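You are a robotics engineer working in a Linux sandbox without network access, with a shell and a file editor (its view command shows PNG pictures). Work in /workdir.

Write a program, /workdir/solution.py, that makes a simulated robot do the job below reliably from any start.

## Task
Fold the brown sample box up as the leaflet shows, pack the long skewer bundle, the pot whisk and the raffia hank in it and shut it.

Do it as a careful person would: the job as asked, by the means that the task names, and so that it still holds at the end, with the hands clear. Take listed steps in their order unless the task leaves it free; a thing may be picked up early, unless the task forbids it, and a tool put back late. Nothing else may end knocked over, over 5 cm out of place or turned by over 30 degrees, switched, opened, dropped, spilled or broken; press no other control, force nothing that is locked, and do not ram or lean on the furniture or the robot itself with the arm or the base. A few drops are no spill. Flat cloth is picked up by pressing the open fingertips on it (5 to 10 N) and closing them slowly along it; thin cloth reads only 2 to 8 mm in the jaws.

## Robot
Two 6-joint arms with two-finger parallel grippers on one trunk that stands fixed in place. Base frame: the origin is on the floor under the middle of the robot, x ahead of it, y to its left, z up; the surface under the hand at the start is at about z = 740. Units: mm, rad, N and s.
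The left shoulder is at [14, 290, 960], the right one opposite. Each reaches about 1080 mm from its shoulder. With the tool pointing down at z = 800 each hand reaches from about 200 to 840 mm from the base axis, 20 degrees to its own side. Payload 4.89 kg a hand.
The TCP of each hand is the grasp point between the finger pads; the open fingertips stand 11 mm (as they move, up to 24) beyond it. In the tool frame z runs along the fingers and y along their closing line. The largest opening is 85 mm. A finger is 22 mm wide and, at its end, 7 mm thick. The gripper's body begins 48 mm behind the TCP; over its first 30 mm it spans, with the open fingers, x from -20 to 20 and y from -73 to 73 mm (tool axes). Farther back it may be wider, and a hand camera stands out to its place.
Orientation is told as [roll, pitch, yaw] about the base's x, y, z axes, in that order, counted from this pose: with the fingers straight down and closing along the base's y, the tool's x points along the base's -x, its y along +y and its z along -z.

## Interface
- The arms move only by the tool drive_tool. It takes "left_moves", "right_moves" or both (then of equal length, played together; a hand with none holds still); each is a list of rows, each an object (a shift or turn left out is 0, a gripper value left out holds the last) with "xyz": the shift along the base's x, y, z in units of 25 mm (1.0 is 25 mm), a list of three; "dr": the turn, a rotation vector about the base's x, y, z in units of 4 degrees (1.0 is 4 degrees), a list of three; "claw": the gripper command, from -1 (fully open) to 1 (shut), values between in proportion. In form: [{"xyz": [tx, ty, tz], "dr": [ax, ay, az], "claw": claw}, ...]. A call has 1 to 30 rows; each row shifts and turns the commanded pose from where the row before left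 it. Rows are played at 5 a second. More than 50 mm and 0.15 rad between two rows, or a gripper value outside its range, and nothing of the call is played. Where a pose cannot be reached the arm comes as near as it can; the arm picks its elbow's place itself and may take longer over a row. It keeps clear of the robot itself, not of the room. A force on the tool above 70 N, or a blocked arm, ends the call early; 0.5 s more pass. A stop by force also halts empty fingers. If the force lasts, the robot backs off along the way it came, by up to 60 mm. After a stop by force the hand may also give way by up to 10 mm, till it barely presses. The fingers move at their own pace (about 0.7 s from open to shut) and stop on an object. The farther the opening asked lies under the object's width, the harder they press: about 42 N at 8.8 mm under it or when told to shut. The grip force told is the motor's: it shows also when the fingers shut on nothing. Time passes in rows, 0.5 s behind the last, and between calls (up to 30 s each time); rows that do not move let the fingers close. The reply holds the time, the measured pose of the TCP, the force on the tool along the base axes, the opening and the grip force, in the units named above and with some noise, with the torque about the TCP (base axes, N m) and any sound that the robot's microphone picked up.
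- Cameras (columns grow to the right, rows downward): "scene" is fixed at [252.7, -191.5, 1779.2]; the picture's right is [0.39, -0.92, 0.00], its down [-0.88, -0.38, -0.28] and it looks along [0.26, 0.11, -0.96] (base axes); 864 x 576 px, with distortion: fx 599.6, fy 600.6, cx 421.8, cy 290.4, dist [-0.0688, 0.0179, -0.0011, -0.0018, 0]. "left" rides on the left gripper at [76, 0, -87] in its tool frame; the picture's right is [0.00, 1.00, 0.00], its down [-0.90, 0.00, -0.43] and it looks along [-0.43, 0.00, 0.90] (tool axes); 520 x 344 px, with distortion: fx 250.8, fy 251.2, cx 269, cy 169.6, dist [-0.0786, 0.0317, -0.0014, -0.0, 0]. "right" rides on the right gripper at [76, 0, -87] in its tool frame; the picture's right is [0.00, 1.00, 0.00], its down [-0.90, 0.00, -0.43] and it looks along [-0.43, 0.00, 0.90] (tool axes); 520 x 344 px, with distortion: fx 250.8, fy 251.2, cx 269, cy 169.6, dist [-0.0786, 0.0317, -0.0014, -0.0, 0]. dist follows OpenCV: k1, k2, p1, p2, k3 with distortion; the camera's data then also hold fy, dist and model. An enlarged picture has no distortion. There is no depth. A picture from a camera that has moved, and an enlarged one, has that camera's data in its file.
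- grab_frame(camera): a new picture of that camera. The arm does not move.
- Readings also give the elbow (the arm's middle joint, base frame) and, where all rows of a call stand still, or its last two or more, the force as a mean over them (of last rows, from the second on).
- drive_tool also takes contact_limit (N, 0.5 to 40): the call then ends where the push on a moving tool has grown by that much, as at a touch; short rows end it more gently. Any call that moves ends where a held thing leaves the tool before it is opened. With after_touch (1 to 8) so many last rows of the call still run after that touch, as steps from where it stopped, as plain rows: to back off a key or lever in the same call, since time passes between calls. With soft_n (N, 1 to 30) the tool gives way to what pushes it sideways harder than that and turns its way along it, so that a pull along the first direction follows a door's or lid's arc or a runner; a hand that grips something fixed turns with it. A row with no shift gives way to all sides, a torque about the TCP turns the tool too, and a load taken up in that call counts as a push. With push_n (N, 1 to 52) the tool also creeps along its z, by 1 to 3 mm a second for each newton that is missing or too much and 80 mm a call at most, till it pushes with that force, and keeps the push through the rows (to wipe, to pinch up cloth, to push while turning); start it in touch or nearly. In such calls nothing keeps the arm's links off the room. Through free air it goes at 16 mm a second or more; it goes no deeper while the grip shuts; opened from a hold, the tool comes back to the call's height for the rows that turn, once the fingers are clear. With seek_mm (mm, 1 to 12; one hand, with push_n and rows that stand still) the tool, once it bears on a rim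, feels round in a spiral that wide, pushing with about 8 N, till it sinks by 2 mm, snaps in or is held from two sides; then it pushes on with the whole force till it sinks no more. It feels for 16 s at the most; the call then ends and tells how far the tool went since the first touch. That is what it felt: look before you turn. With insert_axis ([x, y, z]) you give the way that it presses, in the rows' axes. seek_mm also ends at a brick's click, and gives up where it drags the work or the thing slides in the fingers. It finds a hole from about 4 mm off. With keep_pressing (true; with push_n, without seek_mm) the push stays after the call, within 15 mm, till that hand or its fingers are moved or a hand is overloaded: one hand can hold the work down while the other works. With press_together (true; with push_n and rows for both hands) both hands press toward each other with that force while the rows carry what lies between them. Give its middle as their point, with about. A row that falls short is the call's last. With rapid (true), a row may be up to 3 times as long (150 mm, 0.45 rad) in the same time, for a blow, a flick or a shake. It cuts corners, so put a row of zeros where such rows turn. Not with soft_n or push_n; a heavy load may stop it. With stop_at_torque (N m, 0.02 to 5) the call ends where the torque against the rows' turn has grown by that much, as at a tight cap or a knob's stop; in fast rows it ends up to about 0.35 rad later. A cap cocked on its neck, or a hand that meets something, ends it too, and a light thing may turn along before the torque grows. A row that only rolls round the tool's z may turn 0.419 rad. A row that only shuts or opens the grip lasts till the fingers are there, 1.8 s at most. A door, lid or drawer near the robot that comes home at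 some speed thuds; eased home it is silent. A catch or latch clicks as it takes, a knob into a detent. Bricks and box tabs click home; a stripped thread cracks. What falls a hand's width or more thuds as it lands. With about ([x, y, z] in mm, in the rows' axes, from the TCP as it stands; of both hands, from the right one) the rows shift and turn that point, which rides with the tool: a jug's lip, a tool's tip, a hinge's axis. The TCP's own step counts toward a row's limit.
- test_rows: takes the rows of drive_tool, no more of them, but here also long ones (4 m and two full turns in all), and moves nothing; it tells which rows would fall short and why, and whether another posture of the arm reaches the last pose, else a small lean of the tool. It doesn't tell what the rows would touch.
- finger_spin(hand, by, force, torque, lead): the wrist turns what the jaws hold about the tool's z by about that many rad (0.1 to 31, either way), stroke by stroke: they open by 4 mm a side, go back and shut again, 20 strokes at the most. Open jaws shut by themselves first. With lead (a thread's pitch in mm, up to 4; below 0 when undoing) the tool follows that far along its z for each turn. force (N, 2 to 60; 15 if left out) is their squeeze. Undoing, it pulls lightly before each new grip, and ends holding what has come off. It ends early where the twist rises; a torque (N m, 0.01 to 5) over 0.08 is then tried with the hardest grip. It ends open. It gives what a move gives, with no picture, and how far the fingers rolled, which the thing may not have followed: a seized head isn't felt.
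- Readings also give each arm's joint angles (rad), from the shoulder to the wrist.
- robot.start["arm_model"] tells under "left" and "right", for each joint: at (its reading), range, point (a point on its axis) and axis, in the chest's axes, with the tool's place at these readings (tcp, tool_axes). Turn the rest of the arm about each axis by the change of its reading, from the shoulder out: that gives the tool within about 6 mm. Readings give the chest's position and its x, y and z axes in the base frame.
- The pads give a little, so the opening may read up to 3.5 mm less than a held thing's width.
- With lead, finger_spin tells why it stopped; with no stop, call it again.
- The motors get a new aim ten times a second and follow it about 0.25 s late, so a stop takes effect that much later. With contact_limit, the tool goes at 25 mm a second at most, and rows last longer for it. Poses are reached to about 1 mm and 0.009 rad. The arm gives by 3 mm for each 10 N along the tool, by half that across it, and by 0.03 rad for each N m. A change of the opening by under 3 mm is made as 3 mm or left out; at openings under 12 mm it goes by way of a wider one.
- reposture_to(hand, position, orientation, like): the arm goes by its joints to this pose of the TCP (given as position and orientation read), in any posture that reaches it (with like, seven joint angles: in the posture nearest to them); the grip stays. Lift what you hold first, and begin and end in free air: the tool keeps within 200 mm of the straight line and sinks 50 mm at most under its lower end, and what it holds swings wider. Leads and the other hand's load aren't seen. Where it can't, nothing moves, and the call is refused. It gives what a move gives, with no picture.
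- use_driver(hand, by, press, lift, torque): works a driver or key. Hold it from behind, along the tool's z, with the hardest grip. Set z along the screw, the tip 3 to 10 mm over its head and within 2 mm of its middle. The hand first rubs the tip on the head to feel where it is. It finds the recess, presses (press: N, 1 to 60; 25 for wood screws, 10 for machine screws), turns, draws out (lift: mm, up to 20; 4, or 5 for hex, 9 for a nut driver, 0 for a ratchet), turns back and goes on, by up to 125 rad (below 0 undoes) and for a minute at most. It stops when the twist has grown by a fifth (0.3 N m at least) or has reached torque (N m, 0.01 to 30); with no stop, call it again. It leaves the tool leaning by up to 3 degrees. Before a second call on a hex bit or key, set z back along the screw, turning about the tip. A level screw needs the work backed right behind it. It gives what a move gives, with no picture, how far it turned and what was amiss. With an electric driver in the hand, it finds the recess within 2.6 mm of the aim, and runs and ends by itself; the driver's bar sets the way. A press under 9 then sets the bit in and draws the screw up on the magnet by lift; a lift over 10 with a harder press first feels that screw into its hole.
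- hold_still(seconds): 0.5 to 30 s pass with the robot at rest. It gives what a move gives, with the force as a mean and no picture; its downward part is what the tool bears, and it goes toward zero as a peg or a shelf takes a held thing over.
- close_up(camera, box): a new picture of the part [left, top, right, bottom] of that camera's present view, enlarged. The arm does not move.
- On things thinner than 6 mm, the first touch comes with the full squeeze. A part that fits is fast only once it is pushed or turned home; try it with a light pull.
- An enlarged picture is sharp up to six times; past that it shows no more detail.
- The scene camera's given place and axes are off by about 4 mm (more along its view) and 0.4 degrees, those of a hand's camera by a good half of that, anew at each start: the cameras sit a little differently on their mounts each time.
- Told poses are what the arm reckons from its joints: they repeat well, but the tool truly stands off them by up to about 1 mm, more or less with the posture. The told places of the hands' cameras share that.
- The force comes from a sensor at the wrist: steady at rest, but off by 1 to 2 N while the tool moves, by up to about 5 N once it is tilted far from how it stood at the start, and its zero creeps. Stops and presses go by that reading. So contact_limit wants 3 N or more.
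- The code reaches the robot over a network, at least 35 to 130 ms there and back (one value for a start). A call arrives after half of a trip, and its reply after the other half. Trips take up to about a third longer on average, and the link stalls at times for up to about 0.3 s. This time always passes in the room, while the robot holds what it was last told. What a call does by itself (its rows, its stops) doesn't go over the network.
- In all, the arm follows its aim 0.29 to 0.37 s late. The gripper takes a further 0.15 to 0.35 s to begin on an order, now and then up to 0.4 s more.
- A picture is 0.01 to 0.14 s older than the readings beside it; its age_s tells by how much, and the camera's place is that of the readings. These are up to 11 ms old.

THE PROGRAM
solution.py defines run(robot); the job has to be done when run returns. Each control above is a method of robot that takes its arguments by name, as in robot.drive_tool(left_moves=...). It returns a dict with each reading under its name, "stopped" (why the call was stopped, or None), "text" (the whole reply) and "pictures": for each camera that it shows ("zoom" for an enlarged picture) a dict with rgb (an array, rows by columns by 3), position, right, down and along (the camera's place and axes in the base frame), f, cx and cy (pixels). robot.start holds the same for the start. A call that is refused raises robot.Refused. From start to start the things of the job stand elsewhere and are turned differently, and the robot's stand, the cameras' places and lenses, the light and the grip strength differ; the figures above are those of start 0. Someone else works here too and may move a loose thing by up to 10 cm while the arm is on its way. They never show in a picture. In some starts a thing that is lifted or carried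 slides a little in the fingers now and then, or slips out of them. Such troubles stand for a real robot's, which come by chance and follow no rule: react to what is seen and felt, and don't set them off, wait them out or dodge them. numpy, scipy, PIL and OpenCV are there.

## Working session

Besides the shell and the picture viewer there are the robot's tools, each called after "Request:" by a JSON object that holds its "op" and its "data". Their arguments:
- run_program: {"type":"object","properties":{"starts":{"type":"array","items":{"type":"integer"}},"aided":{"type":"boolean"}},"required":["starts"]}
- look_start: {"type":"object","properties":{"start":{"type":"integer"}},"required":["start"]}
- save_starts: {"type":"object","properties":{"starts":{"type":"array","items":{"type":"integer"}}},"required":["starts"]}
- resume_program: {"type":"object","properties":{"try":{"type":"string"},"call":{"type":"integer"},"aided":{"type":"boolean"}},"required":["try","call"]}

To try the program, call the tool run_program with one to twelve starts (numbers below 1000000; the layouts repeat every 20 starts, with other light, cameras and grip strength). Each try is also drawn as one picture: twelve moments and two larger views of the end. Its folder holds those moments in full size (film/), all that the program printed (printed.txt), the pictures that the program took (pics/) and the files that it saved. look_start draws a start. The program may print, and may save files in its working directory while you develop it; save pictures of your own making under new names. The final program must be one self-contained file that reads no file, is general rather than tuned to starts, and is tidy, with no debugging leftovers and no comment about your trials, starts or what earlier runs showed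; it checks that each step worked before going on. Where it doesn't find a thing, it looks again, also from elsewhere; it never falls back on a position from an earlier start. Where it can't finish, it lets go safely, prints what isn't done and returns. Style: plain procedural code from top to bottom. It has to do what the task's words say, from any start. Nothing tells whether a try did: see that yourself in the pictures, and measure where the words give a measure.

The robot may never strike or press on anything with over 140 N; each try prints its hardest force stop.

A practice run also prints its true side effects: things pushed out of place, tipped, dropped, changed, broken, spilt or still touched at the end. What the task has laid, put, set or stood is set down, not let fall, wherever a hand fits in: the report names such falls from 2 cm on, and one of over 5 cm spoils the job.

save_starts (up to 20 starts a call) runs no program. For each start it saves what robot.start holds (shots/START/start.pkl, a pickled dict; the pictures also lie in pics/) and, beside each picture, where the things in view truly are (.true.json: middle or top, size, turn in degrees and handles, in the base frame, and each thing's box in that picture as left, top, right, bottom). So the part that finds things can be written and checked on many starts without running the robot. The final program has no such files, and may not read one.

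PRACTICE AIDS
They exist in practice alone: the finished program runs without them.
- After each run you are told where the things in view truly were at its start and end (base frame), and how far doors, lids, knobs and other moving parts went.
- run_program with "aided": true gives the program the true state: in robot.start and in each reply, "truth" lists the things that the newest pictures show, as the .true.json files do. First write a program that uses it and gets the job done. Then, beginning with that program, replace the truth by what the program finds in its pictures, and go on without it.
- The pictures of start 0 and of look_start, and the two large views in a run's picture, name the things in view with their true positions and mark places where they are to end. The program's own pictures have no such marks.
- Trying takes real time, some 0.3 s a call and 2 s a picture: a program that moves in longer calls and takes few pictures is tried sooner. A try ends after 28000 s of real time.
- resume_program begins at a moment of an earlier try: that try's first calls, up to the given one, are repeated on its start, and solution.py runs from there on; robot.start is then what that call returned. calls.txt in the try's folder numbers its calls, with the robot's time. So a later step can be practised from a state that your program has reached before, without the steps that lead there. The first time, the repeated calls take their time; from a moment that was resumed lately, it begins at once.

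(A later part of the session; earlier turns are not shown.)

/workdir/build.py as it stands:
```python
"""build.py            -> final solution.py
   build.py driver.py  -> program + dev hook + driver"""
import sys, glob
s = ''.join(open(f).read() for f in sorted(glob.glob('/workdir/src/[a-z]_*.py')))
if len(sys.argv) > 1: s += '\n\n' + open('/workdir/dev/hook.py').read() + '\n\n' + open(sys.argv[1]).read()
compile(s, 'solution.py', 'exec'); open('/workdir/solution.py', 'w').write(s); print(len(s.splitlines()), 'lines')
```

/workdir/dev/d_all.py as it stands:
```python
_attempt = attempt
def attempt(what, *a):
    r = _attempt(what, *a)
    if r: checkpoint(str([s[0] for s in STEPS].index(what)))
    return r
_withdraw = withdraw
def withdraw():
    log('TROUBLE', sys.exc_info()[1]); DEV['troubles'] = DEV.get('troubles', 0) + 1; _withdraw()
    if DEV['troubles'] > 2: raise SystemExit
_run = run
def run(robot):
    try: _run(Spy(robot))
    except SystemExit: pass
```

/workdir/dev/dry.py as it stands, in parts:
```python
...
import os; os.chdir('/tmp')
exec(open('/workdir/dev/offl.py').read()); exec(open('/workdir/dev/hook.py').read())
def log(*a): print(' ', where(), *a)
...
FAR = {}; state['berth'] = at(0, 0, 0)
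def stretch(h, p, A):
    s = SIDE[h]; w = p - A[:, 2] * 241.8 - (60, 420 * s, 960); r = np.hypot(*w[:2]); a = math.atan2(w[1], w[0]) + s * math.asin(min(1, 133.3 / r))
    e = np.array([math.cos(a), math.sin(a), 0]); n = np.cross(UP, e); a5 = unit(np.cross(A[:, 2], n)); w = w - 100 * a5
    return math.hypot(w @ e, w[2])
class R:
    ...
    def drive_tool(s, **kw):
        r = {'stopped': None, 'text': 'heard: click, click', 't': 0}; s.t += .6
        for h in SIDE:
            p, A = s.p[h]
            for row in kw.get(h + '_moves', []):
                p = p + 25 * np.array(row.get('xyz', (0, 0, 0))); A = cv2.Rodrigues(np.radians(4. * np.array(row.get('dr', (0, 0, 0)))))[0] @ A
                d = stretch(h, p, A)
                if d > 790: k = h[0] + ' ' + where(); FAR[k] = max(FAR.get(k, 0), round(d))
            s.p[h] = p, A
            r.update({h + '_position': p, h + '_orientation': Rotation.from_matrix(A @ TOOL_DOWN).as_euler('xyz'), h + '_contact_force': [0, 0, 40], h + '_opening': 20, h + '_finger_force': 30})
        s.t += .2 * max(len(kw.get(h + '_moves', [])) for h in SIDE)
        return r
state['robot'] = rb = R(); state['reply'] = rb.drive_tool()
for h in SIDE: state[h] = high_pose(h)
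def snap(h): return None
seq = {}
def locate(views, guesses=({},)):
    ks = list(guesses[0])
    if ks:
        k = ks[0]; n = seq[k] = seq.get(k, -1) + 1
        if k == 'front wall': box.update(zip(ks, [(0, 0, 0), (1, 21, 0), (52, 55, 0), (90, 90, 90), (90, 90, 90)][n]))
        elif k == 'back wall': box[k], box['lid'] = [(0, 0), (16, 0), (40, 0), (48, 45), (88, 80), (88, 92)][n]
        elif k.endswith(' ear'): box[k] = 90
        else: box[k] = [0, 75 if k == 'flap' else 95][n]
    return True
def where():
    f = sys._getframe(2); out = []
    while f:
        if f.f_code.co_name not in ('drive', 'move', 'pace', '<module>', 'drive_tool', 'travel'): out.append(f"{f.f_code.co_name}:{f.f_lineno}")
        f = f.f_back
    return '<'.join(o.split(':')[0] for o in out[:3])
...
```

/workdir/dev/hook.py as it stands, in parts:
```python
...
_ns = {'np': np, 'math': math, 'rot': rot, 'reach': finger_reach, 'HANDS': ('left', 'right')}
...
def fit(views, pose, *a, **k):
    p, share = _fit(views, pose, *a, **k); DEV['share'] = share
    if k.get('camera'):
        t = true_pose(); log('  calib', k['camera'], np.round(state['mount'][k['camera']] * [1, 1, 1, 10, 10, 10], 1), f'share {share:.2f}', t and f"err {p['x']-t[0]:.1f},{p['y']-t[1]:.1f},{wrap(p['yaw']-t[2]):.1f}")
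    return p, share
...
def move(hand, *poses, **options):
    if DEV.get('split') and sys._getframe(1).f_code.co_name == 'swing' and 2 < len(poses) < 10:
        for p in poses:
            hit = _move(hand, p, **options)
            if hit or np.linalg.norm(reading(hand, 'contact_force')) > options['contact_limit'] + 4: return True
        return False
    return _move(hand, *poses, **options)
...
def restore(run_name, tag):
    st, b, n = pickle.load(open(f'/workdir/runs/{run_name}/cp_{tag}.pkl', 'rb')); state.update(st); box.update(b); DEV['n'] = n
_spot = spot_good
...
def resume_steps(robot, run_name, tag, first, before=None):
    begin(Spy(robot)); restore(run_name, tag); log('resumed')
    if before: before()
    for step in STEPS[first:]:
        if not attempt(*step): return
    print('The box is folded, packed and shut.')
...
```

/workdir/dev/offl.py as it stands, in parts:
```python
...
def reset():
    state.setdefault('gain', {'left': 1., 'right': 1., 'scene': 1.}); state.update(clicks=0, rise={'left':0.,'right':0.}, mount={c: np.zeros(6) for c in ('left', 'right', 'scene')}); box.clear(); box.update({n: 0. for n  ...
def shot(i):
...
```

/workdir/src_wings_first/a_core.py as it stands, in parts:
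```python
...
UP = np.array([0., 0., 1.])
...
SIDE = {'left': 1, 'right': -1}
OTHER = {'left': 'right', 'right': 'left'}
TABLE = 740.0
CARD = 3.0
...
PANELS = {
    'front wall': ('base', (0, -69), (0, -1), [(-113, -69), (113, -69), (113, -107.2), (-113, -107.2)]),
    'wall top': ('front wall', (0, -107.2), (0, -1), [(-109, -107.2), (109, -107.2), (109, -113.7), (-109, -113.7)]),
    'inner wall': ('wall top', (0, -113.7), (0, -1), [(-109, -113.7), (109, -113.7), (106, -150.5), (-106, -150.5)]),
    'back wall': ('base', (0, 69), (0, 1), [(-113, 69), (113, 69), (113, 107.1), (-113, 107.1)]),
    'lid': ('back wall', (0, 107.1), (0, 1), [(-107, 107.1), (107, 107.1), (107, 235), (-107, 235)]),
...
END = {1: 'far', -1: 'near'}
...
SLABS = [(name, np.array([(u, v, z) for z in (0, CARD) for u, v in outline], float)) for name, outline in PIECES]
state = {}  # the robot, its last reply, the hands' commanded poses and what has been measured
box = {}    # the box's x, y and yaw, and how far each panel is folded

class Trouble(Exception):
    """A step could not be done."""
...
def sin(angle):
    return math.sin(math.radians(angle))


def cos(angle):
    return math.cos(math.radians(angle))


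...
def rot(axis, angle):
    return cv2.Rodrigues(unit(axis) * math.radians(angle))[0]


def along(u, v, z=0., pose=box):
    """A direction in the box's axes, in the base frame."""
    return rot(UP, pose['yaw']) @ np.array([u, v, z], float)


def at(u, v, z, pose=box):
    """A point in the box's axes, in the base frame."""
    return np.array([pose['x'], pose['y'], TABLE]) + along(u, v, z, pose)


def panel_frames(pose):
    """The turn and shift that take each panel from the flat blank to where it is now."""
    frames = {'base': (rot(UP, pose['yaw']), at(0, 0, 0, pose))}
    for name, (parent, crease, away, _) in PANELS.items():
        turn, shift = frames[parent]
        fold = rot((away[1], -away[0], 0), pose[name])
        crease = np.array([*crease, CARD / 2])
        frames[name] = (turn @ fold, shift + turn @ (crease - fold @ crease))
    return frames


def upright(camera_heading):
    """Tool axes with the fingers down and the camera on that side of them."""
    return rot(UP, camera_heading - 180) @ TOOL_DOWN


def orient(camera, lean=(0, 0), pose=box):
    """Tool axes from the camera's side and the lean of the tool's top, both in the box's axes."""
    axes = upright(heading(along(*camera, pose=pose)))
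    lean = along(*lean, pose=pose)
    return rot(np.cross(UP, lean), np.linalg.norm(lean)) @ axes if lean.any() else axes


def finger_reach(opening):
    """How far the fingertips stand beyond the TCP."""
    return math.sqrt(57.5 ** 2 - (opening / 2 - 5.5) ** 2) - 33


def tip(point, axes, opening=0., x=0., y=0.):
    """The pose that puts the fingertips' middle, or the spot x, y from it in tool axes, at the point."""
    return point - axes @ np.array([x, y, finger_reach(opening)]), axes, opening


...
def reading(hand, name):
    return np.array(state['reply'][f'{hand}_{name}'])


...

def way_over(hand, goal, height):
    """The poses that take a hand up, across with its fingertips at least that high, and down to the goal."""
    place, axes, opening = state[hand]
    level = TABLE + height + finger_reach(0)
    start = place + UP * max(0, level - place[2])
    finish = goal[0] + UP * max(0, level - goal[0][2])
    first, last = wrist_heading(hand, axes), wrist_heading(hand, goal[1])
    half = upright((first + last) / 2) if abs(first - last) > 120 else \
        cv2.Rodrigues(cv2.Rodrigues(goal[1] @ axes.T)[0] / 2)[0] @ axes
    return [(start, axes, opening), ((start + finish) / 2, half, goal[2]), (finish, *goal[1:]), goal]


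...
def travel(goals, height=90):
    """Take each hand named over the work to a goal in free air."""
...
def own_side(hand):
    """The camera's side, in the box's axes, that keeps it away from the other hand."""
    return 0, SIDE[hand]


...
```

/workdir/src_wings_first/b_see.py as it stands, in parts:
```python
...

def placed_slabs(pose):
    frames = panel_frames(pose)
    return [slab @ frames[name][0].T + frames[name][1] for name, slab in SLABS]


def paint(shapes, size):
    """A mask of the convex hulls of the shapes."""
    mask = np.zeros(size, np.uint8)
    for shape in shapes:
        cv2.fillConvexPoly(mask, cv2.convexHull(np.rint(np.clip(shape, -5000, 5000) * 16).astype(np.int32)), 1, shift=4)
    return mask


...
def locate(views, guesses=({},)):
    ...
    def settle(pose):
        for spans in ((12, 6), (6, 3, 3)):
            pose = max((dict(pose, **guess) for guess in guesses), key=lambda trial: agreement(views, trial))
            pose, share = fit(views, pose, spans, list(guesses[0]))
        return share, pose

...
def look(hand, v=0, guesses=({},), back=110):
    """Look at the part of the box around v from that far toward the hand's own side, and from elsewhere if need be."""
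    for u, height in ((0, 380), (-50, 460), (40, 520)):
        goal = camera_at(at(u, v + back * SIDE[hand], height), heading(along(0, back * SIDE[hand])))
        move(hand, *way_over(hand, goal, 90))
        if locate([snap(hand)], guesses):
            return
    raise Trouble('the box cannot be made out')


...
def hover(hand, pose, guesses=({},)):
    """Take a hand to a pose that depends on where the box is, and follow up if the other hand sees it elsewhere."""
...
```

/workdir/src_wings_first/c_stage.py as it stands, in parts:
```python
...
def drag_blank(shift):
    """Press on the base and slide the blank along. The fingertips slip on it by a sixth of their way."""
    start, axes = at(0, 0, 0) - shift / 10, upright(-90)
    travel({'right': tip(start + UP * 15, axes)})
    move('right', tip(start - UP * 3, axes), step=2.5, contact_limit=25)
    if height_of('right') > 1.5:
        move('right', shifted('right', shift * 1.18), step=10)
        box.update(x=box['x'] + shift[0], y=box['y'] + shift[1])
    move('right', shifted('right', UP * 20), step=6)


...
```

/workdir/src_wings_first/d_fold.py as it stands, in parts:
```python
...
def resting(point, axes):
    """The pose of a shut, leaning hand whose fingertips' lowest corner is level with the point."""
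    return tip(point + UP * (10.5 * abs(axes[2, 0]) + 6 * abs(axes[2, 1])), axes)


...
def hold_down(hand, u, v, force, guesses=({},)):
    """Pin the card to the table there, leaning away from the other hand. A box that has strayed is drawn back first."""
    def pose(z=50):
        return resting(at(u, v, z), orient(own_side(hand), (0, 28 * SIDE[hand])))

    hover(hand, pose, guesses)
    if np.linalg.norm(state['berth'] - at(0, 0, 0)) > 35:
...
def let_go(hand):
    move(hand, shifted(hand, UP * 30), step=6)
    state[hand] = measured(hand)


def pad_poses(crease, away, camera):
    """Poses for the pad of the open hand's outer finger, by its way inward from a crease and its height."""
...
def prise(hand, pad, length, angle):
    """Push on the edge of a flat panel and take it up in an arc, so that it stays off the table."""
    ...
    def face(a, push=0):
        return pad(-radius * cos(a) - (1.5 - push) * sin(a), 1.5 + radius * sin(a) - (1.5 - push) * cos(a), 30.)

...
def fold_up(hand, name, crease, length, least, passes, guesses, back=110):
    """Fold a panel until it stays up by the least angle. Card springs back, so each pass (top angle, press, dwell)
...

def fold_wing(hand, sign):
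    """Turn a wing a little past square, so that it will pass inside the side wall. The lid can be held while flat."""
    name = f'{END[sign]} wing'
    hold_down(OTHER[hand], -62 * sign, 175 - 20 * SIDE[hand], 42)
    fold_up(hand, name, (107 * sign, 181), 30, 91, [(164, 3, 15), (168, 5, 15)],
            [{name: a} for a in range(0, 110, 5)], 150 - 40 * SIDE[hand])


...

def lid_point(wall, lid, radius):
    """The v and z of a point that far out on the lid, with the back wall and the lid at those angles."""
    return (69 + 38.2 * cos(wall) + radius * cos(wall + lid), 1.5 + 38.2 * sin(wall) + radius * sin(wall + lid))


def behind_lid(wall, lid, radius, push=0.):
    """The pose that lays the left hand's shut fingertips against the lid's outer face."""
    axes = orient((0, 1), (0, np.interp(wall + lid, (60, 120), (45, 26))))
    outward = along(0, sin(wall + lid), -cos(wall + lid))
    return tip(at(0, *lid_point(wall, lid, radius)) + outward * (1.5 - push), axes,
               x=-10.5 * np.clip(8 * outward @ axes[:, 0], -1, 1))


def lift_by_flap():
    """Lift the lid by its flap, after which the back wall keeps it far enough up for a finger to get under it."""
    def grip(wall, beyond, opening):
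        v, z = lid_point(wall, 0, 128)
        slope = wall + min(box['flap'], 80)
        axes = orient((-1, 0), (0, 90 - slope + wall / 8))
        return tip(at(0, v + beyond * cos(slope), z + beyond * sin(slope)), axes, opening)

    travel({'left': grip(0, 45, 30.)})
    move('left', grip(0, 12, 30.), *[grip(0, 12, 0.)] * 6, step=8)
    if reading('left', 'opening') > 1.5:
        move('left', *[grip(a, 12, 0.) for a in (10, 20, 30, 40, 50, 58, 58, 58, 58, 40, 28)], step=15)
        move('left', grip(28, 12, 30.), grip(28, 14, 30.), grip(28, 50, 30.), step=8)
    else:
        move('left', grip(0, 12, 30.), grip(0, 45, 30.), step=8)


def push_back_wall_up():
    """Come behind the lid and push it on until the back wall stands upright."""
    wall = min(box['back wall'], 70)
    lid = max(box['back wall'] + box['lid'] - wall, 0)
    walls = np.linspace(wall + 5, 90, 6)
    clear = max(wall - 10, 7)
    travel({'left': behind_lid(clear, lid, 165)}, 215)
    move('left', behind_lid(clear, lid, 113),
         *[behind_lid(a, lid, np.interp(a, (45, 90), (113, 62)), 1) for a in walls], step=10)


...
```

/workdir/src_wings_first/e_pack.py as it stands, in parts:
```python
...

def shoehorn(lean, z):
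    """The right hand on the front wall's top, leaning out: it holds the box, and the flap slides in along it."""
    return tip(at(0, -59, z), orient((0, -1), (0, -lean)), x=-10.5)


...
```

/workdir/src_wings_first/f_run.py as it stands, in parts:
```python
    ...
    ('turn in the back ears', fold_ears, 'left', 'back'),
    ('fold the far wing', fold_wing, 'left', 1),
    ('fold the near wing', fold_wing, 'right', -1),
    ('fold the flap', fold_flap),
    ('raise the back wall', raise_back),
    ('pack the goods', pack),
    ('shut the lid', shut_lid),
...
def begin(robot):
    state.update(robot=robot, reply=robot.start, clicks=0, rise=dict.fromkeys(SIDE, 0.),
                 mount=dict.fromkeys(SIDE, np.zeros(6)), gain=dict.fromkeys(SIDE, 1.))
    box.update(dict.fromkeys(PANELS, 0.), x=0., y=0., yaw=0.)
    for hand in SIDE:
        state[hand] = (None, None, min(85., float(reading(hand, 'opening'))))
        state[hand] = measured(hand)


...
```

```bash
cd /workdir && python3 - <<'EOF'
def sub(p, old, new):
    s = open(p).read(); assert s.count(old) == 1, (p, old, s.count(old)); open(p, 'w').write(s.replace(old, new))
def between(p, a, b):
    s = open(p).read(); return s[s.index(a):s.index(b)]
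A, B, C, D, E, F = ['src/' + n + '.py' for n in ('a_core', 'b_see', 'c_stage', 'd_fold', 'e_pack', 'f_run')]
sub(A, between(A, "def panel_frames(pose):", "def upright("), '''def panel_frames(pose):
    """The turn and shift that take each panel from the flat blank to where it is now."""
    def hinged(turn, shift, crease, away, angle):
        fold, crease = rot((away[1], -away[0], 0), angle), np.array([*crease, CARD / 2])
        return turn @ fold, shift + turn @ (crease - fold @ crease)

    tilt = pose['back wall'] if pose['on lid'] else 0
    frames = {'base': hinged(rot(UP, pose['yaw']), at(0, 0, 0, pose), (0, 69), (0, -1), tilt)}
    for name, (parent, crease, away, _) in PANELS.items():
        frames[name] = hinged(*frames[parent], crease, away, pose[name])
    return frames


def placed_slabs(pose):
    frames = panel_frames(pose)
    return [slab @ frames[name][0].T + frames[name][1] for name, slab in SLABS]


''')
sub(B, between(B, "def placed_slabs(pose):", "def paint("), '')
sub(A, "box = {}    # the box's x, y and yaw, and how far each panel is folded", "box = {}    # the box's x, y and yaw, how far each panel is folded, and whether it lies rocked back on its lid")
sub(A, '''def way_over(hand, goal, height):
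    """The poses that take a hand up, across with its fingertips at least that high, and down to the goal."""
    place, axes, opening = state[hand]
    level = TABLE + height + finger_reach(0)
''', '''def way_over(hand, goal, height=90):
    """The poses that take a hand up, across over the box with its fingertips at least that high, and to the goal."""
    place, axes, opening = state[hand]
    level = max(TABLE + height, np.vstack(placed_slabs(box))[:, 2].max() + 20) + finger_reach(0)
''')
sub(B, "way_over(hand, goal, 90)", "way_over(hand, goal)")
sub(B, "fit(views, pose, spans, list(guesses[0]))", "fit(views, pose, spans, [name for name in guesses[0] if name in PANELS])")
sub(F, "box.update(dict.fromkeys(PANELS, 0.), x=0., y=0., yaw=0.)", "box.update(dict.fromkeys([*PANELS, 'on lid', 'x', 'y', 'yaw'], 0.))")
sub(C, '''    """Press on the base and slide the blank along. The fingertips slip on it by a sixth of their way."""
    start, axes = at(0, 0, 0) - shift / 10, upright(-90)
''', '''    """Press on the card that lies flat and slide it along. The fingertips slip on it by a sixth of their way."""
    start, axes = at(0, 180 * box['on lid'], 0) - shift / 10, upright(-90)
''')
sub(D, '''    def pose(z=50):
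        return resting(at(u, v, z), orient(own_side(hand), (0, 28 * SIDE[hand])))
''', '''    def pose(z=50):
        camera = (-1, 0) if box['on lid'] and hand == 'right' else own_side(hand)
        return resting(at(u, v, z), orient(camera, (0, 28 * SIDE[hand])))
''')
s = open(D).read(); s = s[:s.index("def fold_wing(hand, sign):")]
s += '''def lid_point(wall, lid, radius):
    """The v and z of a point that far out on the lid, with the back wall and the lid at those angles."""
    return (69 + 38.2 * cos(wall) + radius * cos(wall + lid), 1.5 + 38.2 * sin(wall) + radius * sin(wall + lid))


def scoop_lid():
    """Slide the pad under the lid's edge like a ramp, and carry the lid up till the back wall stands upright."""
    def ramp(wall, radius, lid=0., lowest=6):
        v, z = lid_point(wall, lid, radius)
        return tip(at(0, v, max(z, lowest)), orient((-1, 0), (0, np.interp(wall, (50, 90), (44, 26)))), 70., y=35)

    low = max(0, box['back wall'] - 10)
    arc = [ramp(a, np.interp(a, (0, 30), (148, 118)), min(a / 3, 10)) for a in np.linspace(low, 90, 10)]
    travel({'left': ramp(low, 177, lowest=14)})
    move('left', ramp(low, 175), arc[0], step=5)
    move('left', *arc[1:], *[arc[-1]] * 3, ramp(70, 118), ramp(50, 118), ramp(30, 125), ramp(28, 175), step=10)


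def raise_back():
    guesses = [{'back wall': wall, 'flap': flap} for wall in range(0, 60, 4) for flap in (0, 15, 30)]
    hold_down('right', 0, -18, 42, guesses)
    for _ in range(6):
        look('left', 235, guesses, -90)
        if box['back wall'] > 30:
            return let_go('right')
        if box['back wall'] < 8 and box['flap'] < 17:
            prise('left', pad_poses((0, 235), (0, 1), (-1, 0)), 30, 45)
        else:
            scoop_lid()
    raise Trouble('the back wall does not come up')


def rock(move_over, on_lid):
    """Rock the box about the back wall's crease until it lies on its lid, or until it stands on its base."""
    guesses = [{'back wall': wall, 'on lid': side} for wall in range(24, 52, 4) for side in (0, 1)]
    for _ in range(4):
        look('left', 100, guesses, 200)
        if box['on lid'] == on_lid:
            return
        move_over(guesses)
    raise Trouble('the box does not rock over')


def press_lid_down(guesses):
    def pose(wall):
        return tip(at(0, *lid_point(wall, 0, 80)) + UP * 3, orient((-1, 0)))

    hover('left', lambda: pose(box['back wall'] + 15), guesses)
    move('left', *[pose(a) for a in np.linspace(box['back wall'] + 5, 0, 6)], step=5, contact_limit=8)
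    move('left', *[pose(a) for a in np.linspace(10, box['back wall'] + 15, 4)], step=12)


def lift_by_flap(guesses):
    def grip(wall, beyond, opening):
        v, z = lid_point(wall, 0, 128)
        slope = wall + min(box['flap'], 80)
        axes = orient((-1, 0), (0, 90 - slope + wall / 8))
        return tip(at(0, v + beyond * cos(slope), z + beyond * sin(slope)), axes, opening)

    top = box['back wall'] + 2
    hover('left', lambda: grip(0, 45, 30.), guesses)
    move('left', grip(0, 12, 30.), *[grip(0, 12, 0.)] * 6, step=8)
    if reading('left', 'opening') < 1.5:
        top = 0
    move('left', *[grip(a, 12, 0.) for a in np.linspace(0, top, 6)], step=8)
    move('left', grip(top, 12, 30.), grip(top, 14, 30.), grip(top, 50, 30.), step=8)


def fold_wing(hand, sign):
    """Turn a wing a little past square, so that it will pass inside the side wall."""
    name = f'{END[sign]} wing'
    rock(press_lid_down, 1)
    hold_down(OTHER[hand], -62 * sign, 175 - 20 * SIDE[hand], 42)
    fold_up(hand, name, (107 * sign, 181), 30, 91, [(164, 3, 15), (168, 5, 15)],
            [{name: a} for a in range(0, 110, 5)], 150 - 40 * SIDE[hand])


def fold_flap():
    """Leave the flap short of square, so that its spring later holds the lid shut."""
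    rock(press_lid_down, 1)
    hold_down('right', -45, 140, 42)
    fold_up('left', 'flap', (0, 235), 30, 71, [(138, 1.5, 15), (143, 1.5, 15), (148, 1.5, 15)],
            [{'flap': a} for a in range(0, 110, 5)], -90)


'''
open(D, 'w').write(s)
print(open(E).read().count('def shoehorn'), open(F).read().count('def shoehorn'))
for P in (E, F):
    if 'def shoehorn' in open(P).read():
        sub(P, "def shoehorn(lean, z):", '''def behind_lid(wall, lid, radius, push=0.):
    """The pose that lays the left hand's shut fingertips against the lid's outer face."""
    axes = orient((0, 1), (0, np.interp(wall + lid, (60, 120), (45, 26))))
    outward = along(0, sin(wall + lid), -cos(wall + lid))
    return tip(at(0, *lid_point(wall, lid, radius)) + outward * (1.5 - push), axes,
               x=-10.5 * np.clip(8 * outward @ axes[:, 0], -1, 1))


def push_back_wall_up():
    """Come behind the lid and push it on until the back wall stands upright."""
    wall = min(box['back wall'], 70)
    lid = max(box['back wall'] + box['lid'] - wall, 0)
    walls = np.linspace(wall + 5, 90, 6)
    clear = max(wall - 10, 7)
    travel({'left': behind_lid(clear, lid, 165)}, 215)
    move('left', behind_lid(clear, lid, 113),
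         *[behind_lid(a, lid, np.interp(a, (45, 90), (113, 62)), 1) for a in walls], step=10)


def shoehorn(lean, z):''')
sub(F, '''    ('fold the far wing', fold_wing, 'left', 1),''', '''    ('raise the back wall', raise_back),
    ('fold the far wing', fold_wing, 'left', 1),''')
sub(F, '''    ('raise the back wall', raise_back),
    ('pack the goods', pack),''', '''    ('stand the box on its base', rock, lift_by_flap, 0),
    ('pack the goods', pack),''')
sub('dev/offl.py', "x=0., y=0., yaw=0.)", "x=0., y=0., yaw=0.); box['on lid'] = 0")
sub('dev/hook.py', "state.update(st); box.update(b)", "state.update(st); box.update(b)")
# dry run: new sequence, and clearance between hands and the box's body
sub('dev/dry.py', "elif k == 'back wall': box[k], box['lid'] = [(0, 0), (16, 0), (40, 0), (48, 45), (88, 80), (88, 92)][n]",
 """elif k == 'back wall':
            n = seq[ks[1]] = seq.get(ks[1], -1) + 1; T = float(os.environ.get('BW', 40))
            if ks[1] == 'flap': box[k], box['flap'] = [(0, 0), (0, 24), (T, 24)][n]; seq['flap'] = n if n < 2 else -1
            elif ks[1] == 'on lid': box['on lid'] = [0, 1, 1, 1, 1, 0][n]
            else: box[k], box['lid'] = [(48, 45), (88, 80), (88, 92)][n]""")
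sub('dev/dry.py', "else: box[k] = [0, 75 if k == 'flap' else 95][n]", "else: box[k] = [24 if k == 'flap' else 0, 75 if k == 'flap' else 95][n]")
sub('dev/dry.py', "                d = stretch(h, p, A)\n", """                d = stretch(h, p, A)
                if box['on lid'] and 'claw' in row:
                    _, P, N = _ns['_model']((1 - row['claw']) * 42.5); P = P @ A.T + p; fr = panel_frames(box)
                    for name, slab in SLABS:
                        if name.split()[-1] in ('wing', 'lid', 'flap') or name == 'back wall': continue
                        Q = (P - fr[name][1]) @ fr[name][0]; g = np.linalg.norm(np.maximum(np.maximum(slab.min(0) - Q, Q - slab.max(0)), 0), axis=1)
                        if g.min() < 25 and 'lift_by' not in where(): k = f'{h[0]} {where()} {name}/{N[g.argmin()]}'; FAR[k] = min(FAR.get(k, 99), round(g.min()))
""")
EOF
sed -i "s/    if DEV\['split'\]/    if DEV['split']/" dev/hook.py; python3 dev/dry.py; BW=45 python3 dev/dry.py 470 210
```

```text
1 0
fold the far wing {'r hold_down<fold_wing near back ear/coup': 11, 'r let_go<fold_up<fold_wing near back ear/coup': 17}
  fold_over<fold_up<fold_flap   hands gap 12 palm/coup
fold the flap {'r hold_down<fold_flap near back ear/foll': 7, 'r hold_down<fold_flap base/coup': 21, 'r let_go<fold_up<fold_flap near back ear/foll': 11}
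time 662 (reach limit 817)
fold the far wing {'r hold_down<fold_wing near back ear/foll': 25, 'r hold_down<fold_wing near back ear/coup': 12, 'r let_go<fold_up<fold_wing near back ear/coup': 17}
  fold_over<fold_up<fold_flap   hands gap 12 palm/coup
fold the flap {'r hold_down<fold_flap near back ear/foll': 7, 'r hold_down<fold_flap base/coup': 16, 'r let_go<fold_up<fold_flap base/coup': 20, 'r let_go<fold_up<fold_flap near back ear/foll': 11}
time 665 (reach limit 817)
```

```bash
cd /workdir && sed -i "s/hold_down('right', -45, 140, 42)/hold_down('right', -38, 143, 42)/; s/fold_up('left', 'flap', (0, 235), 30, 71/fold_up('left', 'flap', (14, 235), 30, 71/" src/d_fold.py && python3 dev/dry.py && cat > dev/d_res.py <<'EOF'
exec(open('/workdir/dev/d_all.py').read())
DEV['troubles'] = 2
def run(robot):
    global STEPS
    STEPS = STEPS[:11]
    try: resume_steps(robot, '054_start140', '5', 6)
    except SystemExit: pass
EOF
python3 build.py dev/d_res.py
```

```text
fold the far wing {'r hold_down<fold_wing near back ear/coup': 11, 'r let_go<fold_up<fold_wing near back ear/coup': 17}
fold the flap {'r hold_down<fold_flap near back ear/foll': 19, 'r hold_down<fold_flap near back ear/coup': 13, 'r hold_down<fold_flap base/coup': 22, 'r let_go<fold_up<fold_flap near back ear/foll': 16}
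time 662 (reach limit 817)
1310 lines
```

Request:
{"op": "resume_program", "data": {"try": "054_start140", "call": 163, "aided": true}}

```text
start 140: the program ran to its end; ended at 546 s after 44 calls; force stops 0; side effects: none; picture: runs/057_start140/film.png
truly, at the start (base frame, mm): brown sample box middle [534.0, 144.0, 741.0], turned 2.0 degrees; long skewer bundle middle [497.0, -311.0, 755.0], turned 41.0 degrees; brown sample box inside top [534.0, 145.0, 743.0], turned 2.0 degrees; pot whisk middle [459.0, -264.0, 753.0], turned 41.0 degrees; raffia hank middle [419.0, -220.0, 753.0], turned 41.0 degrees; napkin middle [795.0, -300.0, 767.0], its own corners [[794.0, -336.0, 740.0], [844.0, -298.0, 741.0], [762.0, -173.0, 749.0], [694.0, -282.0, 740.0]], 22% lying open; brown sample box back wall middle [531.0, 232.0, 741.0], turned to -0.0 degrees (shut 90.0, open 0.0); brown sample box front wall middle [537.0, 55.0, 741.0], turned to -0.0 degrees (shut 90.0, open 0.0); brown sample box right side middle [664.0, 148.0, 741.0], turned to 0.0 degrees (shut 90.0, open 0.0); brown sample box wall top middle [538.0, 33.0, 741.0], turned to -0.0 degrees (shut 90.0, open 0.0); brown sample box left side middle [403.0, 139.0, 741.0], turned to 0.0 degrees (shut 90.0, open 0.0); brown sample box right back ear middle [661.0, 236.0, 741.0], turned to 0.0 degrees (shut 90.0, open 0.0); brown sample box inner wall middle [538.0, 11.0, 741.0], turned to 0.0 degrees (shut 90.0, open 0.0); brown sample box left back ear middle [401.0, 227.0, 741.0], turned to 0.0 degrees (shut 90.0, open 0.0); brown sample box lid middle [528.0, 315.0, 741.0], turned to 0.0 degrees (shut 90.0, open 0.0); brown sample box right front ear middle [667.0, 59.0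, 741.0], turned to 0.0 degrees (shut 90.0, open 0.0)
truly, at the end (base frame, mm): brown sample box middle [493.0, 153.0, 742.0], turned -1.0 degrees; long skewer bundle middle [497.0, -311.0, 755.0], turned 41.0 degrees; brown sample box inside top [493.0, 155.0, 743.0], turned -1.0 degrees; pot whisk middle [459.0, -264.0, 753.0], turned 41.0 degrees; raffia hank middle [419.0, -220.0, 753.0], turned 41.0 degrees; brown sample box wall top middle [492.0, 87.0, 779.0], turned to 92.2 degrees (shut 90.0, open 0.0); brown sample box inner wall middle [492.0, 91.0, 761.0], turned to 86.7 degrees (shut 90.0, open 0.0); brown sample box front wall middle [492.0, 84.0, 761.0], turned to 89.2 degrees (shut 90.0, open 0.0); brown sample box lid flap middle [497.0, 401.0, 750.0], turned to 32.5 degrees (shut 90.0, open 0.0); brown sample box left side middle [382.0, 155.0, 761.0], turned to 89.2 degrees (shut 90.0, open 0.0); brown sample box right side middle [604.0, 151.0, 761.0], turned to 92.0 degrees (shut 90.0, open 0.0); brown sample box left back ear middle [404.0, 219.0, 761.0], turned to 93.3 degrees (shut 90.0, open 0.0); brown sample box right back ear middle [583.0, 217.0, 760.0], turned to 90.7 degrees (shut 90.0, open 0.0); brown sample box lid middle [496.0, 324.0, 742.0], turned to 0.1 degrees (shut 90.0, open 0.0); brown sample box back wall middle [495.0, 241.0, 742.0], turned to -0.0 degrees (shut 90.0, open 0.0); brown sample box right lid wing middle [617.0, 325.0, 742.0], turned to 0.0 degrees (shut 90.0, open 0.0)
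truly, parts that move: brown sample box back wall turns from 90 (shut) to 0 (open) degrees: -0 at the start, -0 to 2.5 on the way, -0 at the end; brown sample box front wall turns from 90 (shut) to 0 (open) degrees: -0 at the start, -0 to 91.1 on the way, 89.2 at the end; brown sample box right side turns from 90 (shut) to 0 (open) degrees: 0 at the start, 0 to 160.9 on the way, 92 at the end; brown sample box wall top turns from 90 (shut) to 0 (open) degrees: -0 at the start, -0 to 99 on the way, 92.2 at the end; brown sample box left side turns from 90 (shut) to 0 (open) degrees: 0 at the start, 0 to 161.2 on the way, 89.2 at the end; brown sample box right back ear turns from 90 (shut) to 0 (open) degrees: 0 at the start, -78.9 to 172 on the way, 90.7 at the end; brown sample box inner wall turns from 90 (shut) to 0 (open) degrees: 0 at the start, -1.2 to 110.7 on the way, 86.7 at the end; brown sample box left back ear turns from 90 (shut) to 0 (open) degrees: 0 at the start, -78.9 to 172 on the way, 93.3 at the end
Could not raise the back wall: the back wall does not come up
```

```bash
cd /workdir && cut -c1-220 runs/057_start140/log.txt; ls runs/057_start140/pics
```

```text
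resumed
[164] hover:448 L(-11.1,319.7,280.5) F(-1,-1,-1) w85.0 R(0.2,-17.1,54.7) F(-1,-0,0) w0.0/30N |d 1.6,0.0,-0.0 NS=89 FS=92 NFE=90 FFE=90 NBE=93 FBE=91 FW=89 WT=92 IW=87
  [165] LOCATE True 1.00 at 491.6,154.5,-0.8 err -1.8,0.3,0.0 
[166] hold_down:632 R(0.4,-18.0,8.2) F(-2,-1,2) w0.0/27N |d 1.8,-0.3,-0.0 
[167] keep_pressing:614 R(0.3,-17.9,7.7) F(-5,-3,40) w0.0/27N |d 1.8,-0.3,-0.0 
[168] look:432 L(-0.7,220.0,283.5) F(-1,-0,-0) w85.0 |d 1.8,-0.3,-0.0 
  [169] LOCATE True 1.00 at 491.9,155.4,-0.7 err -1.5,1.2,0.2 BW=0(0) FLA=-2
[170] prise:658 L(-1.3,235.3,12.6) F(-1,-0,-0) w70.3 |d 1.5,-1.2,-0.2 
[171] prise:658 L(0.5,237.3,11.1) F(-0,-0,-0) w70.3 |d 1.5,-1.2,-0.2 
[172] prise:660 L(1.1,226.4,3.3) F(-3,20,1) w73.1/11N |d 1.5,-1.2,-0.2 
[173] prise:663 L(2.3,220.3,26.0) F(-2,28,3) w74.9/16N |d 1.9,-3.2,-0.2 LID=6 FLA=15
[174] prise:664 L(0.8,237.7,8.6) F(-1,-0,-0) w70.3 |d 1.9,-3.2,-0.2 FLA=12
[175] look:432 L(0.8,221.9,279.6) F(-1,-0,-0) w83.3 |d 1.9,-3.2,-0.2 
  [176] LOCATE True 1.00 at 493.2,153.4,-0.8 err -0.6,1.2,0.1 BW=0(0) FLA=3(12)
[177] prise:658 L(2.0,238.1,10.1) F(-1,-0,-0) w70.0 |d 0.6,-1.2,-0.1 
[178] prise:660 L(2.7,226.0,3.2) F(-3,16,4) w72.8/10N |d 0.8,-1.2,-0.1 
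[179] prise:663 L(2.7,213.5,23.5) F(-1,9,4) w71.8/6N |d 1.0,-1.2,-0.1 FLA=60
[180] prise:664 L(1.8,238.1,7.8) F(-1,-1,-0) w70.7 |d 1.0,-1.2,-0.1 FLA=28
[181] look:432 L(1.9,221.8,280.0) F(-1,-0,0) w85.0 |d 1.0,-1.0,-0.1 
  [182] LOCATE True 1.00 at 493.4,153.5,-0.7 err -0.8,1.1,0.2 BW=1(0) FLA=1(28)
[183] prise:658 L(1.8,238.8,10.0) F(-1,-0,-0) w70.3 |d 0.8,-0.9,-0.2 
[184] prise:658 L(0.3,237.0,11.3) F(-1,-0,0) w70.3 |d 0.8,-0.9,-0.2 
[185] prise:660 L(1.1,222.4,3.7) F(-1,9,3) w72.1/6N |d 0.8,-0.7,-0.2 FLA=31
[186] prise:663 L(1.3,208.7,23.8) F(-2,6,1) w71.8 |d 0.8,-0.7,-0.2 FLA=62
[187] prise:664 L(0.8,237.5,8.7) F(-1,-0,-0) w70.3 |d 0.8,-0.7,-0.2 FLA=30
[188] look:432 L(0.6,220.4,281.0) F(-1,-0,-0) w85.0 |d 0.8,-0.7,-0.2 
  [189] LOCATE True 1.00 at 493.4,153.3,-0.7 err -0.8,0.5,0.2 BW=1(0) FLA=14(30)
[190] prise:658 L(0.7,237.2,10.3) F(-1,-0,-0) w69.3 |d 0.8,-0.5,-0.2 
[191] prise:660 L(1.6,223.2,3.1) F(-2,7,6) w70.7/5N |d 0.8,-0.5,-0.2 FLA=32
[192] prise:663 L(1.7,209.9,22.8) F(-2,6,1) w70.3 |d 0.8,-0.5,-0.2 FLA=61
[193] prise:664 L(1.3,237.8,8.0) F(-1,-1,-0) w69.6 |d 0.8,-0.5,-0.2 FLA=31
[194] look:432 L(1.4,221.1,281.4) F(-1,-0,-0) w85.0 |d 0.8,-0.5,-0.2 
  [195] LOCATE True 1.00 at 493.1,153.6,-0.8 err -1.1,0.8,0.1 BW=0(0) FLA=14(31)
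[196] prise:658 L(1.5,237.5,10.3) F(-1,-0,0) w70.3 |d 1.1,-0.6,-0.2 
[197] prise:660 L(2.1,222.6,3.7) F(-2,6,6) w71.8/4N |d 1.1,-0.6,-0.2 
[198] prise:663 L(2.1,209.7,22.5) F(0,6,1) w71.0 |d 1.1,-0.6,-0.2 LID=4 FLA=60
[199] prise:664 L(1.3,238.5,8.1) F(-1,-0,0) w70.3 |d 1.1,-0.6,-0.2 FLA=32
[200] look:432 L(1.7,221.6,279.4) F(-1,-0,-0) w82.9 |d 1.1,-0.6,-0.2 
  [201] LOCATE True 1.00 at 493.0,153.3,-0.8 err -1.2,0.3,0.2 BW=1(0) FLA=14(32)
[202] prise:658 L(1.2,237.4,9.9) F(-1,-1,0) w70.0 |d 1.2,-0.3,-0.2 
[203] prise:660 L(2.7,222.5,3.1) F(-2,8,6) w71.0/6N |d 1.2,-0.3,-0.2 FLA=35
[204] prise:663 L(2.8,209.3,21.9) F(-2,6,0) w70.7 |d 1.2,-0.3,-0.2 FLA=62
[205] prise:664 L(2.3,237.9,7.4) F(-1,-0,-0) w70.0 |d 1.2,-0.1,-0.1 FLA=32
TROUBLE the back wall does not come up
[206] withdraw:1170 L(2.2,237.4,229.5) F(-0,-0,-0) w70.0 |d 1.2,-0.1,-0.1 
[207] withdraw:1170 R(-3.3,-17.5,210.8) F(-1,0,-0) w0.0/30N |d 0.3,-0.3,-0.2 
203_left.json
203_left.png
208_left.json
208_left.png
216_left.json
216_left.png
222_left.json
222_left.png
230_left.json
230_left.png
237_left.json
237_left.png
243_left.json
243_left.png
```

```bash
cd /workdir && python3 - <<'EOF'
def sub(p, old, new):
    s = open(p).read(); assert s.count(old) == 1, (p, old, s.count(old)); open(p, 'w').write(s.replace(old, new))
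def between(p, a, b):
    s = open(p).read(); return s[s.index(a):s.index(b)]
A, B, C, D, E, F = ['src/' + n + '.py' for n in ('a_core', 'b_see', 'c_stage', 'd_fold', 'e_pack', 'f_run')]
sub(D, between(D, "def raise_back():", "def rock("), '''def raise_back():
    guesses = [{'back wall': a, 'lid': 0} for a in range(0, 70, 4)]
    hold_down('right', 0, -18, 25, guesses)
    look('left', 150, guesses)
    for _ in range(3):
        if box['back wall'] < 30:
            scoop_lid()
            look('left', 150, guesses)
    if box['back wall'] < 30:
        raise Trouble('the back wall does not come up')
    let_go('right')


''')
sub(D, "def scoop_lid():", '''def lift_edge():
    """Bend the lid's far edge up a little, so that a finger can get under it."""
    hold_down('right', 0, 128, 42)
    for _ in range(4):
        look('left', 235, [{'flap': a} for a in range(0, 45, 5)], 160)
        if box['flap'] > 17:
            return let_go('right')
        prise('left', pad_poses((0, 235), (0, 1), (-1, 0)), 30, 45)
    raise Trouble("the lid's edge does not stay up")


def scoop_lid():''')
sub(F, "    ('raise the back wall', raise_back),\n", "    ('get under the lid', lift_edge),\n    ('raise the back wall', raise_back),\n")
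EOF
sed -i 's/STEPS\[:11\]/STEPS[:12]/' dev/d_res.py; python3 build.py dev/d_res.py
```

```text
1321 lines
```

Request:
{"op": "resume_program", "data": {"try": "054_start140", "call": 163, "aided": true}}

```text
start 140: the program ran to its end; ended at 681 s after 97 calls; force stops 0; side effects: none; picture: runs/058_start140/film.png
truly, at the start (base frame, mm): brown sample box middle [534.0, 144.0, 741.0], turned 2.0 degrees; long skewer bundle middle [497.0, -311.0, 755.0], turned 41.0 degrees; brown sample box inside top [534.0, 145.0, 743.0], turned 2.0 degrees; pot whisk middle [459.0, -264.0, 753.0], turned 41.0 degrees; raffia hank middle [419.0, -220.0, 753.0], turned 41.0 degrees; napkin middle [795.0, -300.0, 767.0], its own corners [[794.0, -336.0, 740.0], [844.0, -298.0, 741.0], [762.0, -173.0, 749.0], [694.0, -282.0, 740.0]], 22% lying open; brown sample box back wall middle [531.0, 232.0, 741.0], turned to -0.0 degrees (shut 90.0, open 0.0); brown sample box front wall middle [537.0, 55.0, 741.0], turned to -0.0 degrees (shut 90.0, open 0.0); brown sample box right side middle [664.0, 148.0, 741.0], turned to 0.0 degrees (shut 90.0, open 0.0); brown sample box wall top middle [538.0, 33.0, 741.0], turned to -0.0 degrees (shut 90.0, open 0.0); brown sample box left side middle [403.0, 139.0, 741.0], turned to 0.0 degrees (shut 90.0, open 0.0); brown sample box right back ear middle [661.0, 236.0, 741.0], turned to 0.0 degrees (shut 90.0, open 0.0); brown sample box inner wall middle [538.0, 11.0, 741.0], turned to 0.0 degrees (shut 90.0, open 0.0); brown sample box left back ear middle [401.0, 227.0, 741.0], turned to 0.0 degrees (shut 90.0, open 0.0); brown sample box lid middle [528.0, 315.0, 741.0], turned to 0.0 degrees (shut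 90.0, open 0.0); brown sample box right front ear middle [667.0, 59.0, 741.0], turned to 0.0 degrees (shut 90.0, open 0.0)
truly, at the end (base frame, mm): brown sample box middle [492.0, 163.0, 741.0], turned -1.0 degrees; long skewer bundle middle [497.0, -311.0, 755.0], turned 41.0 degrees; brown sample box inside top [492.0, 165.0, 743.0], turned -1.0 degrees; pot whisk middle [459.0, -264.0, 753.0], turned 41.0 degrees; raffia hank middle [419.0, -220.0, 753.0], turned 41.0 degrees; brown sample box lid flap middle [495.0, 363.0, 852.0], turned to 71.5 degrees (shut 90.0, open 0.0); brown sample box lid middle [494.0, 316.0, 800.0], turned to -0.1 degrees (shut 90.0, open 0.0); brown sample box left lid wing middle [388.0, 311.0, 813.0], turned to 94.1 degrees (shut 90.0, open 0.0); brown sample box right lid wing middle [600.0, 308.0, 813.0], turned to 96.2 degrees (shut 90.0, open 0.0); brown sample box wall top middle [491.0, 97.0, 779.0], turned to 92.2 degrees (shut 90.0, open 0.0); brown sample box front wall middle [491.0, 94.0, 761.0], turned to 89.2 degrees (shut 90.0, open 0.0); brown sample box back wall middle [493.0, 248.0, 753.0], turned to 35.3 degrees (shut 90.0, open 0.0); brown sample box inner wall middle [491.0, 101.0, 761.0], turned to 86.7 degrees (shut 90.0, open 0.0); brown sample box left back ear middle [403.0, 229.0, 761.0], turned to 92.8 degrees (shut 90.0, open 0.0); brown sample box right back ear middle [582.0, 227.0, 760.0], turned to 90.1 degrees (shut 90.0, open 0.0); goods tray middle [458.0, -265.0, 746.0], turned 41.0 degrees
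truly, parts that move: brown sample box back wall turns from 90 (shut) to 0 (open) degrees: -0 at the start, -0.1 to 89.6 on the way, 35.3 at the end; brown sample box front wall turns from 90 (shut) to 0 (open) degrees: -0 at the start, -0 to 89.2 on the way, 89.2 at the end; brown sample box right side turns from 90 (shut) to 0 (open) degrees: 0 at the start, 0 to 92 on the way, 91.9 at the end; brown sample box wall top turns from 90 (shut) to 0 (open) degrees: -0 at the start, -0 to 92.3 on the way, 92.2 at the end; brown sample box left side turns from 90 (shut) to 0 (open) degrees: 0 at the start, 0 to 89.2 on the way, 89.2 at the end; brown sample box right back ear turns from 90 (shut) to 0 (open) degrees: 0 at the start, 0 to 90.7 on the way, 90.1 at the end; brown sample box inner wall turns from 90 (shut) to 0 (open) degrees: 0 at the start, 0 to 86.7 on the way, 86.7 at the end; brown sample box left back ear turns from 90 (shut) to 0 (open) degrees: 0 at the start, 0 to 93.3 on the way, 92.8 at the end
The box is folded, packed and shut.
```

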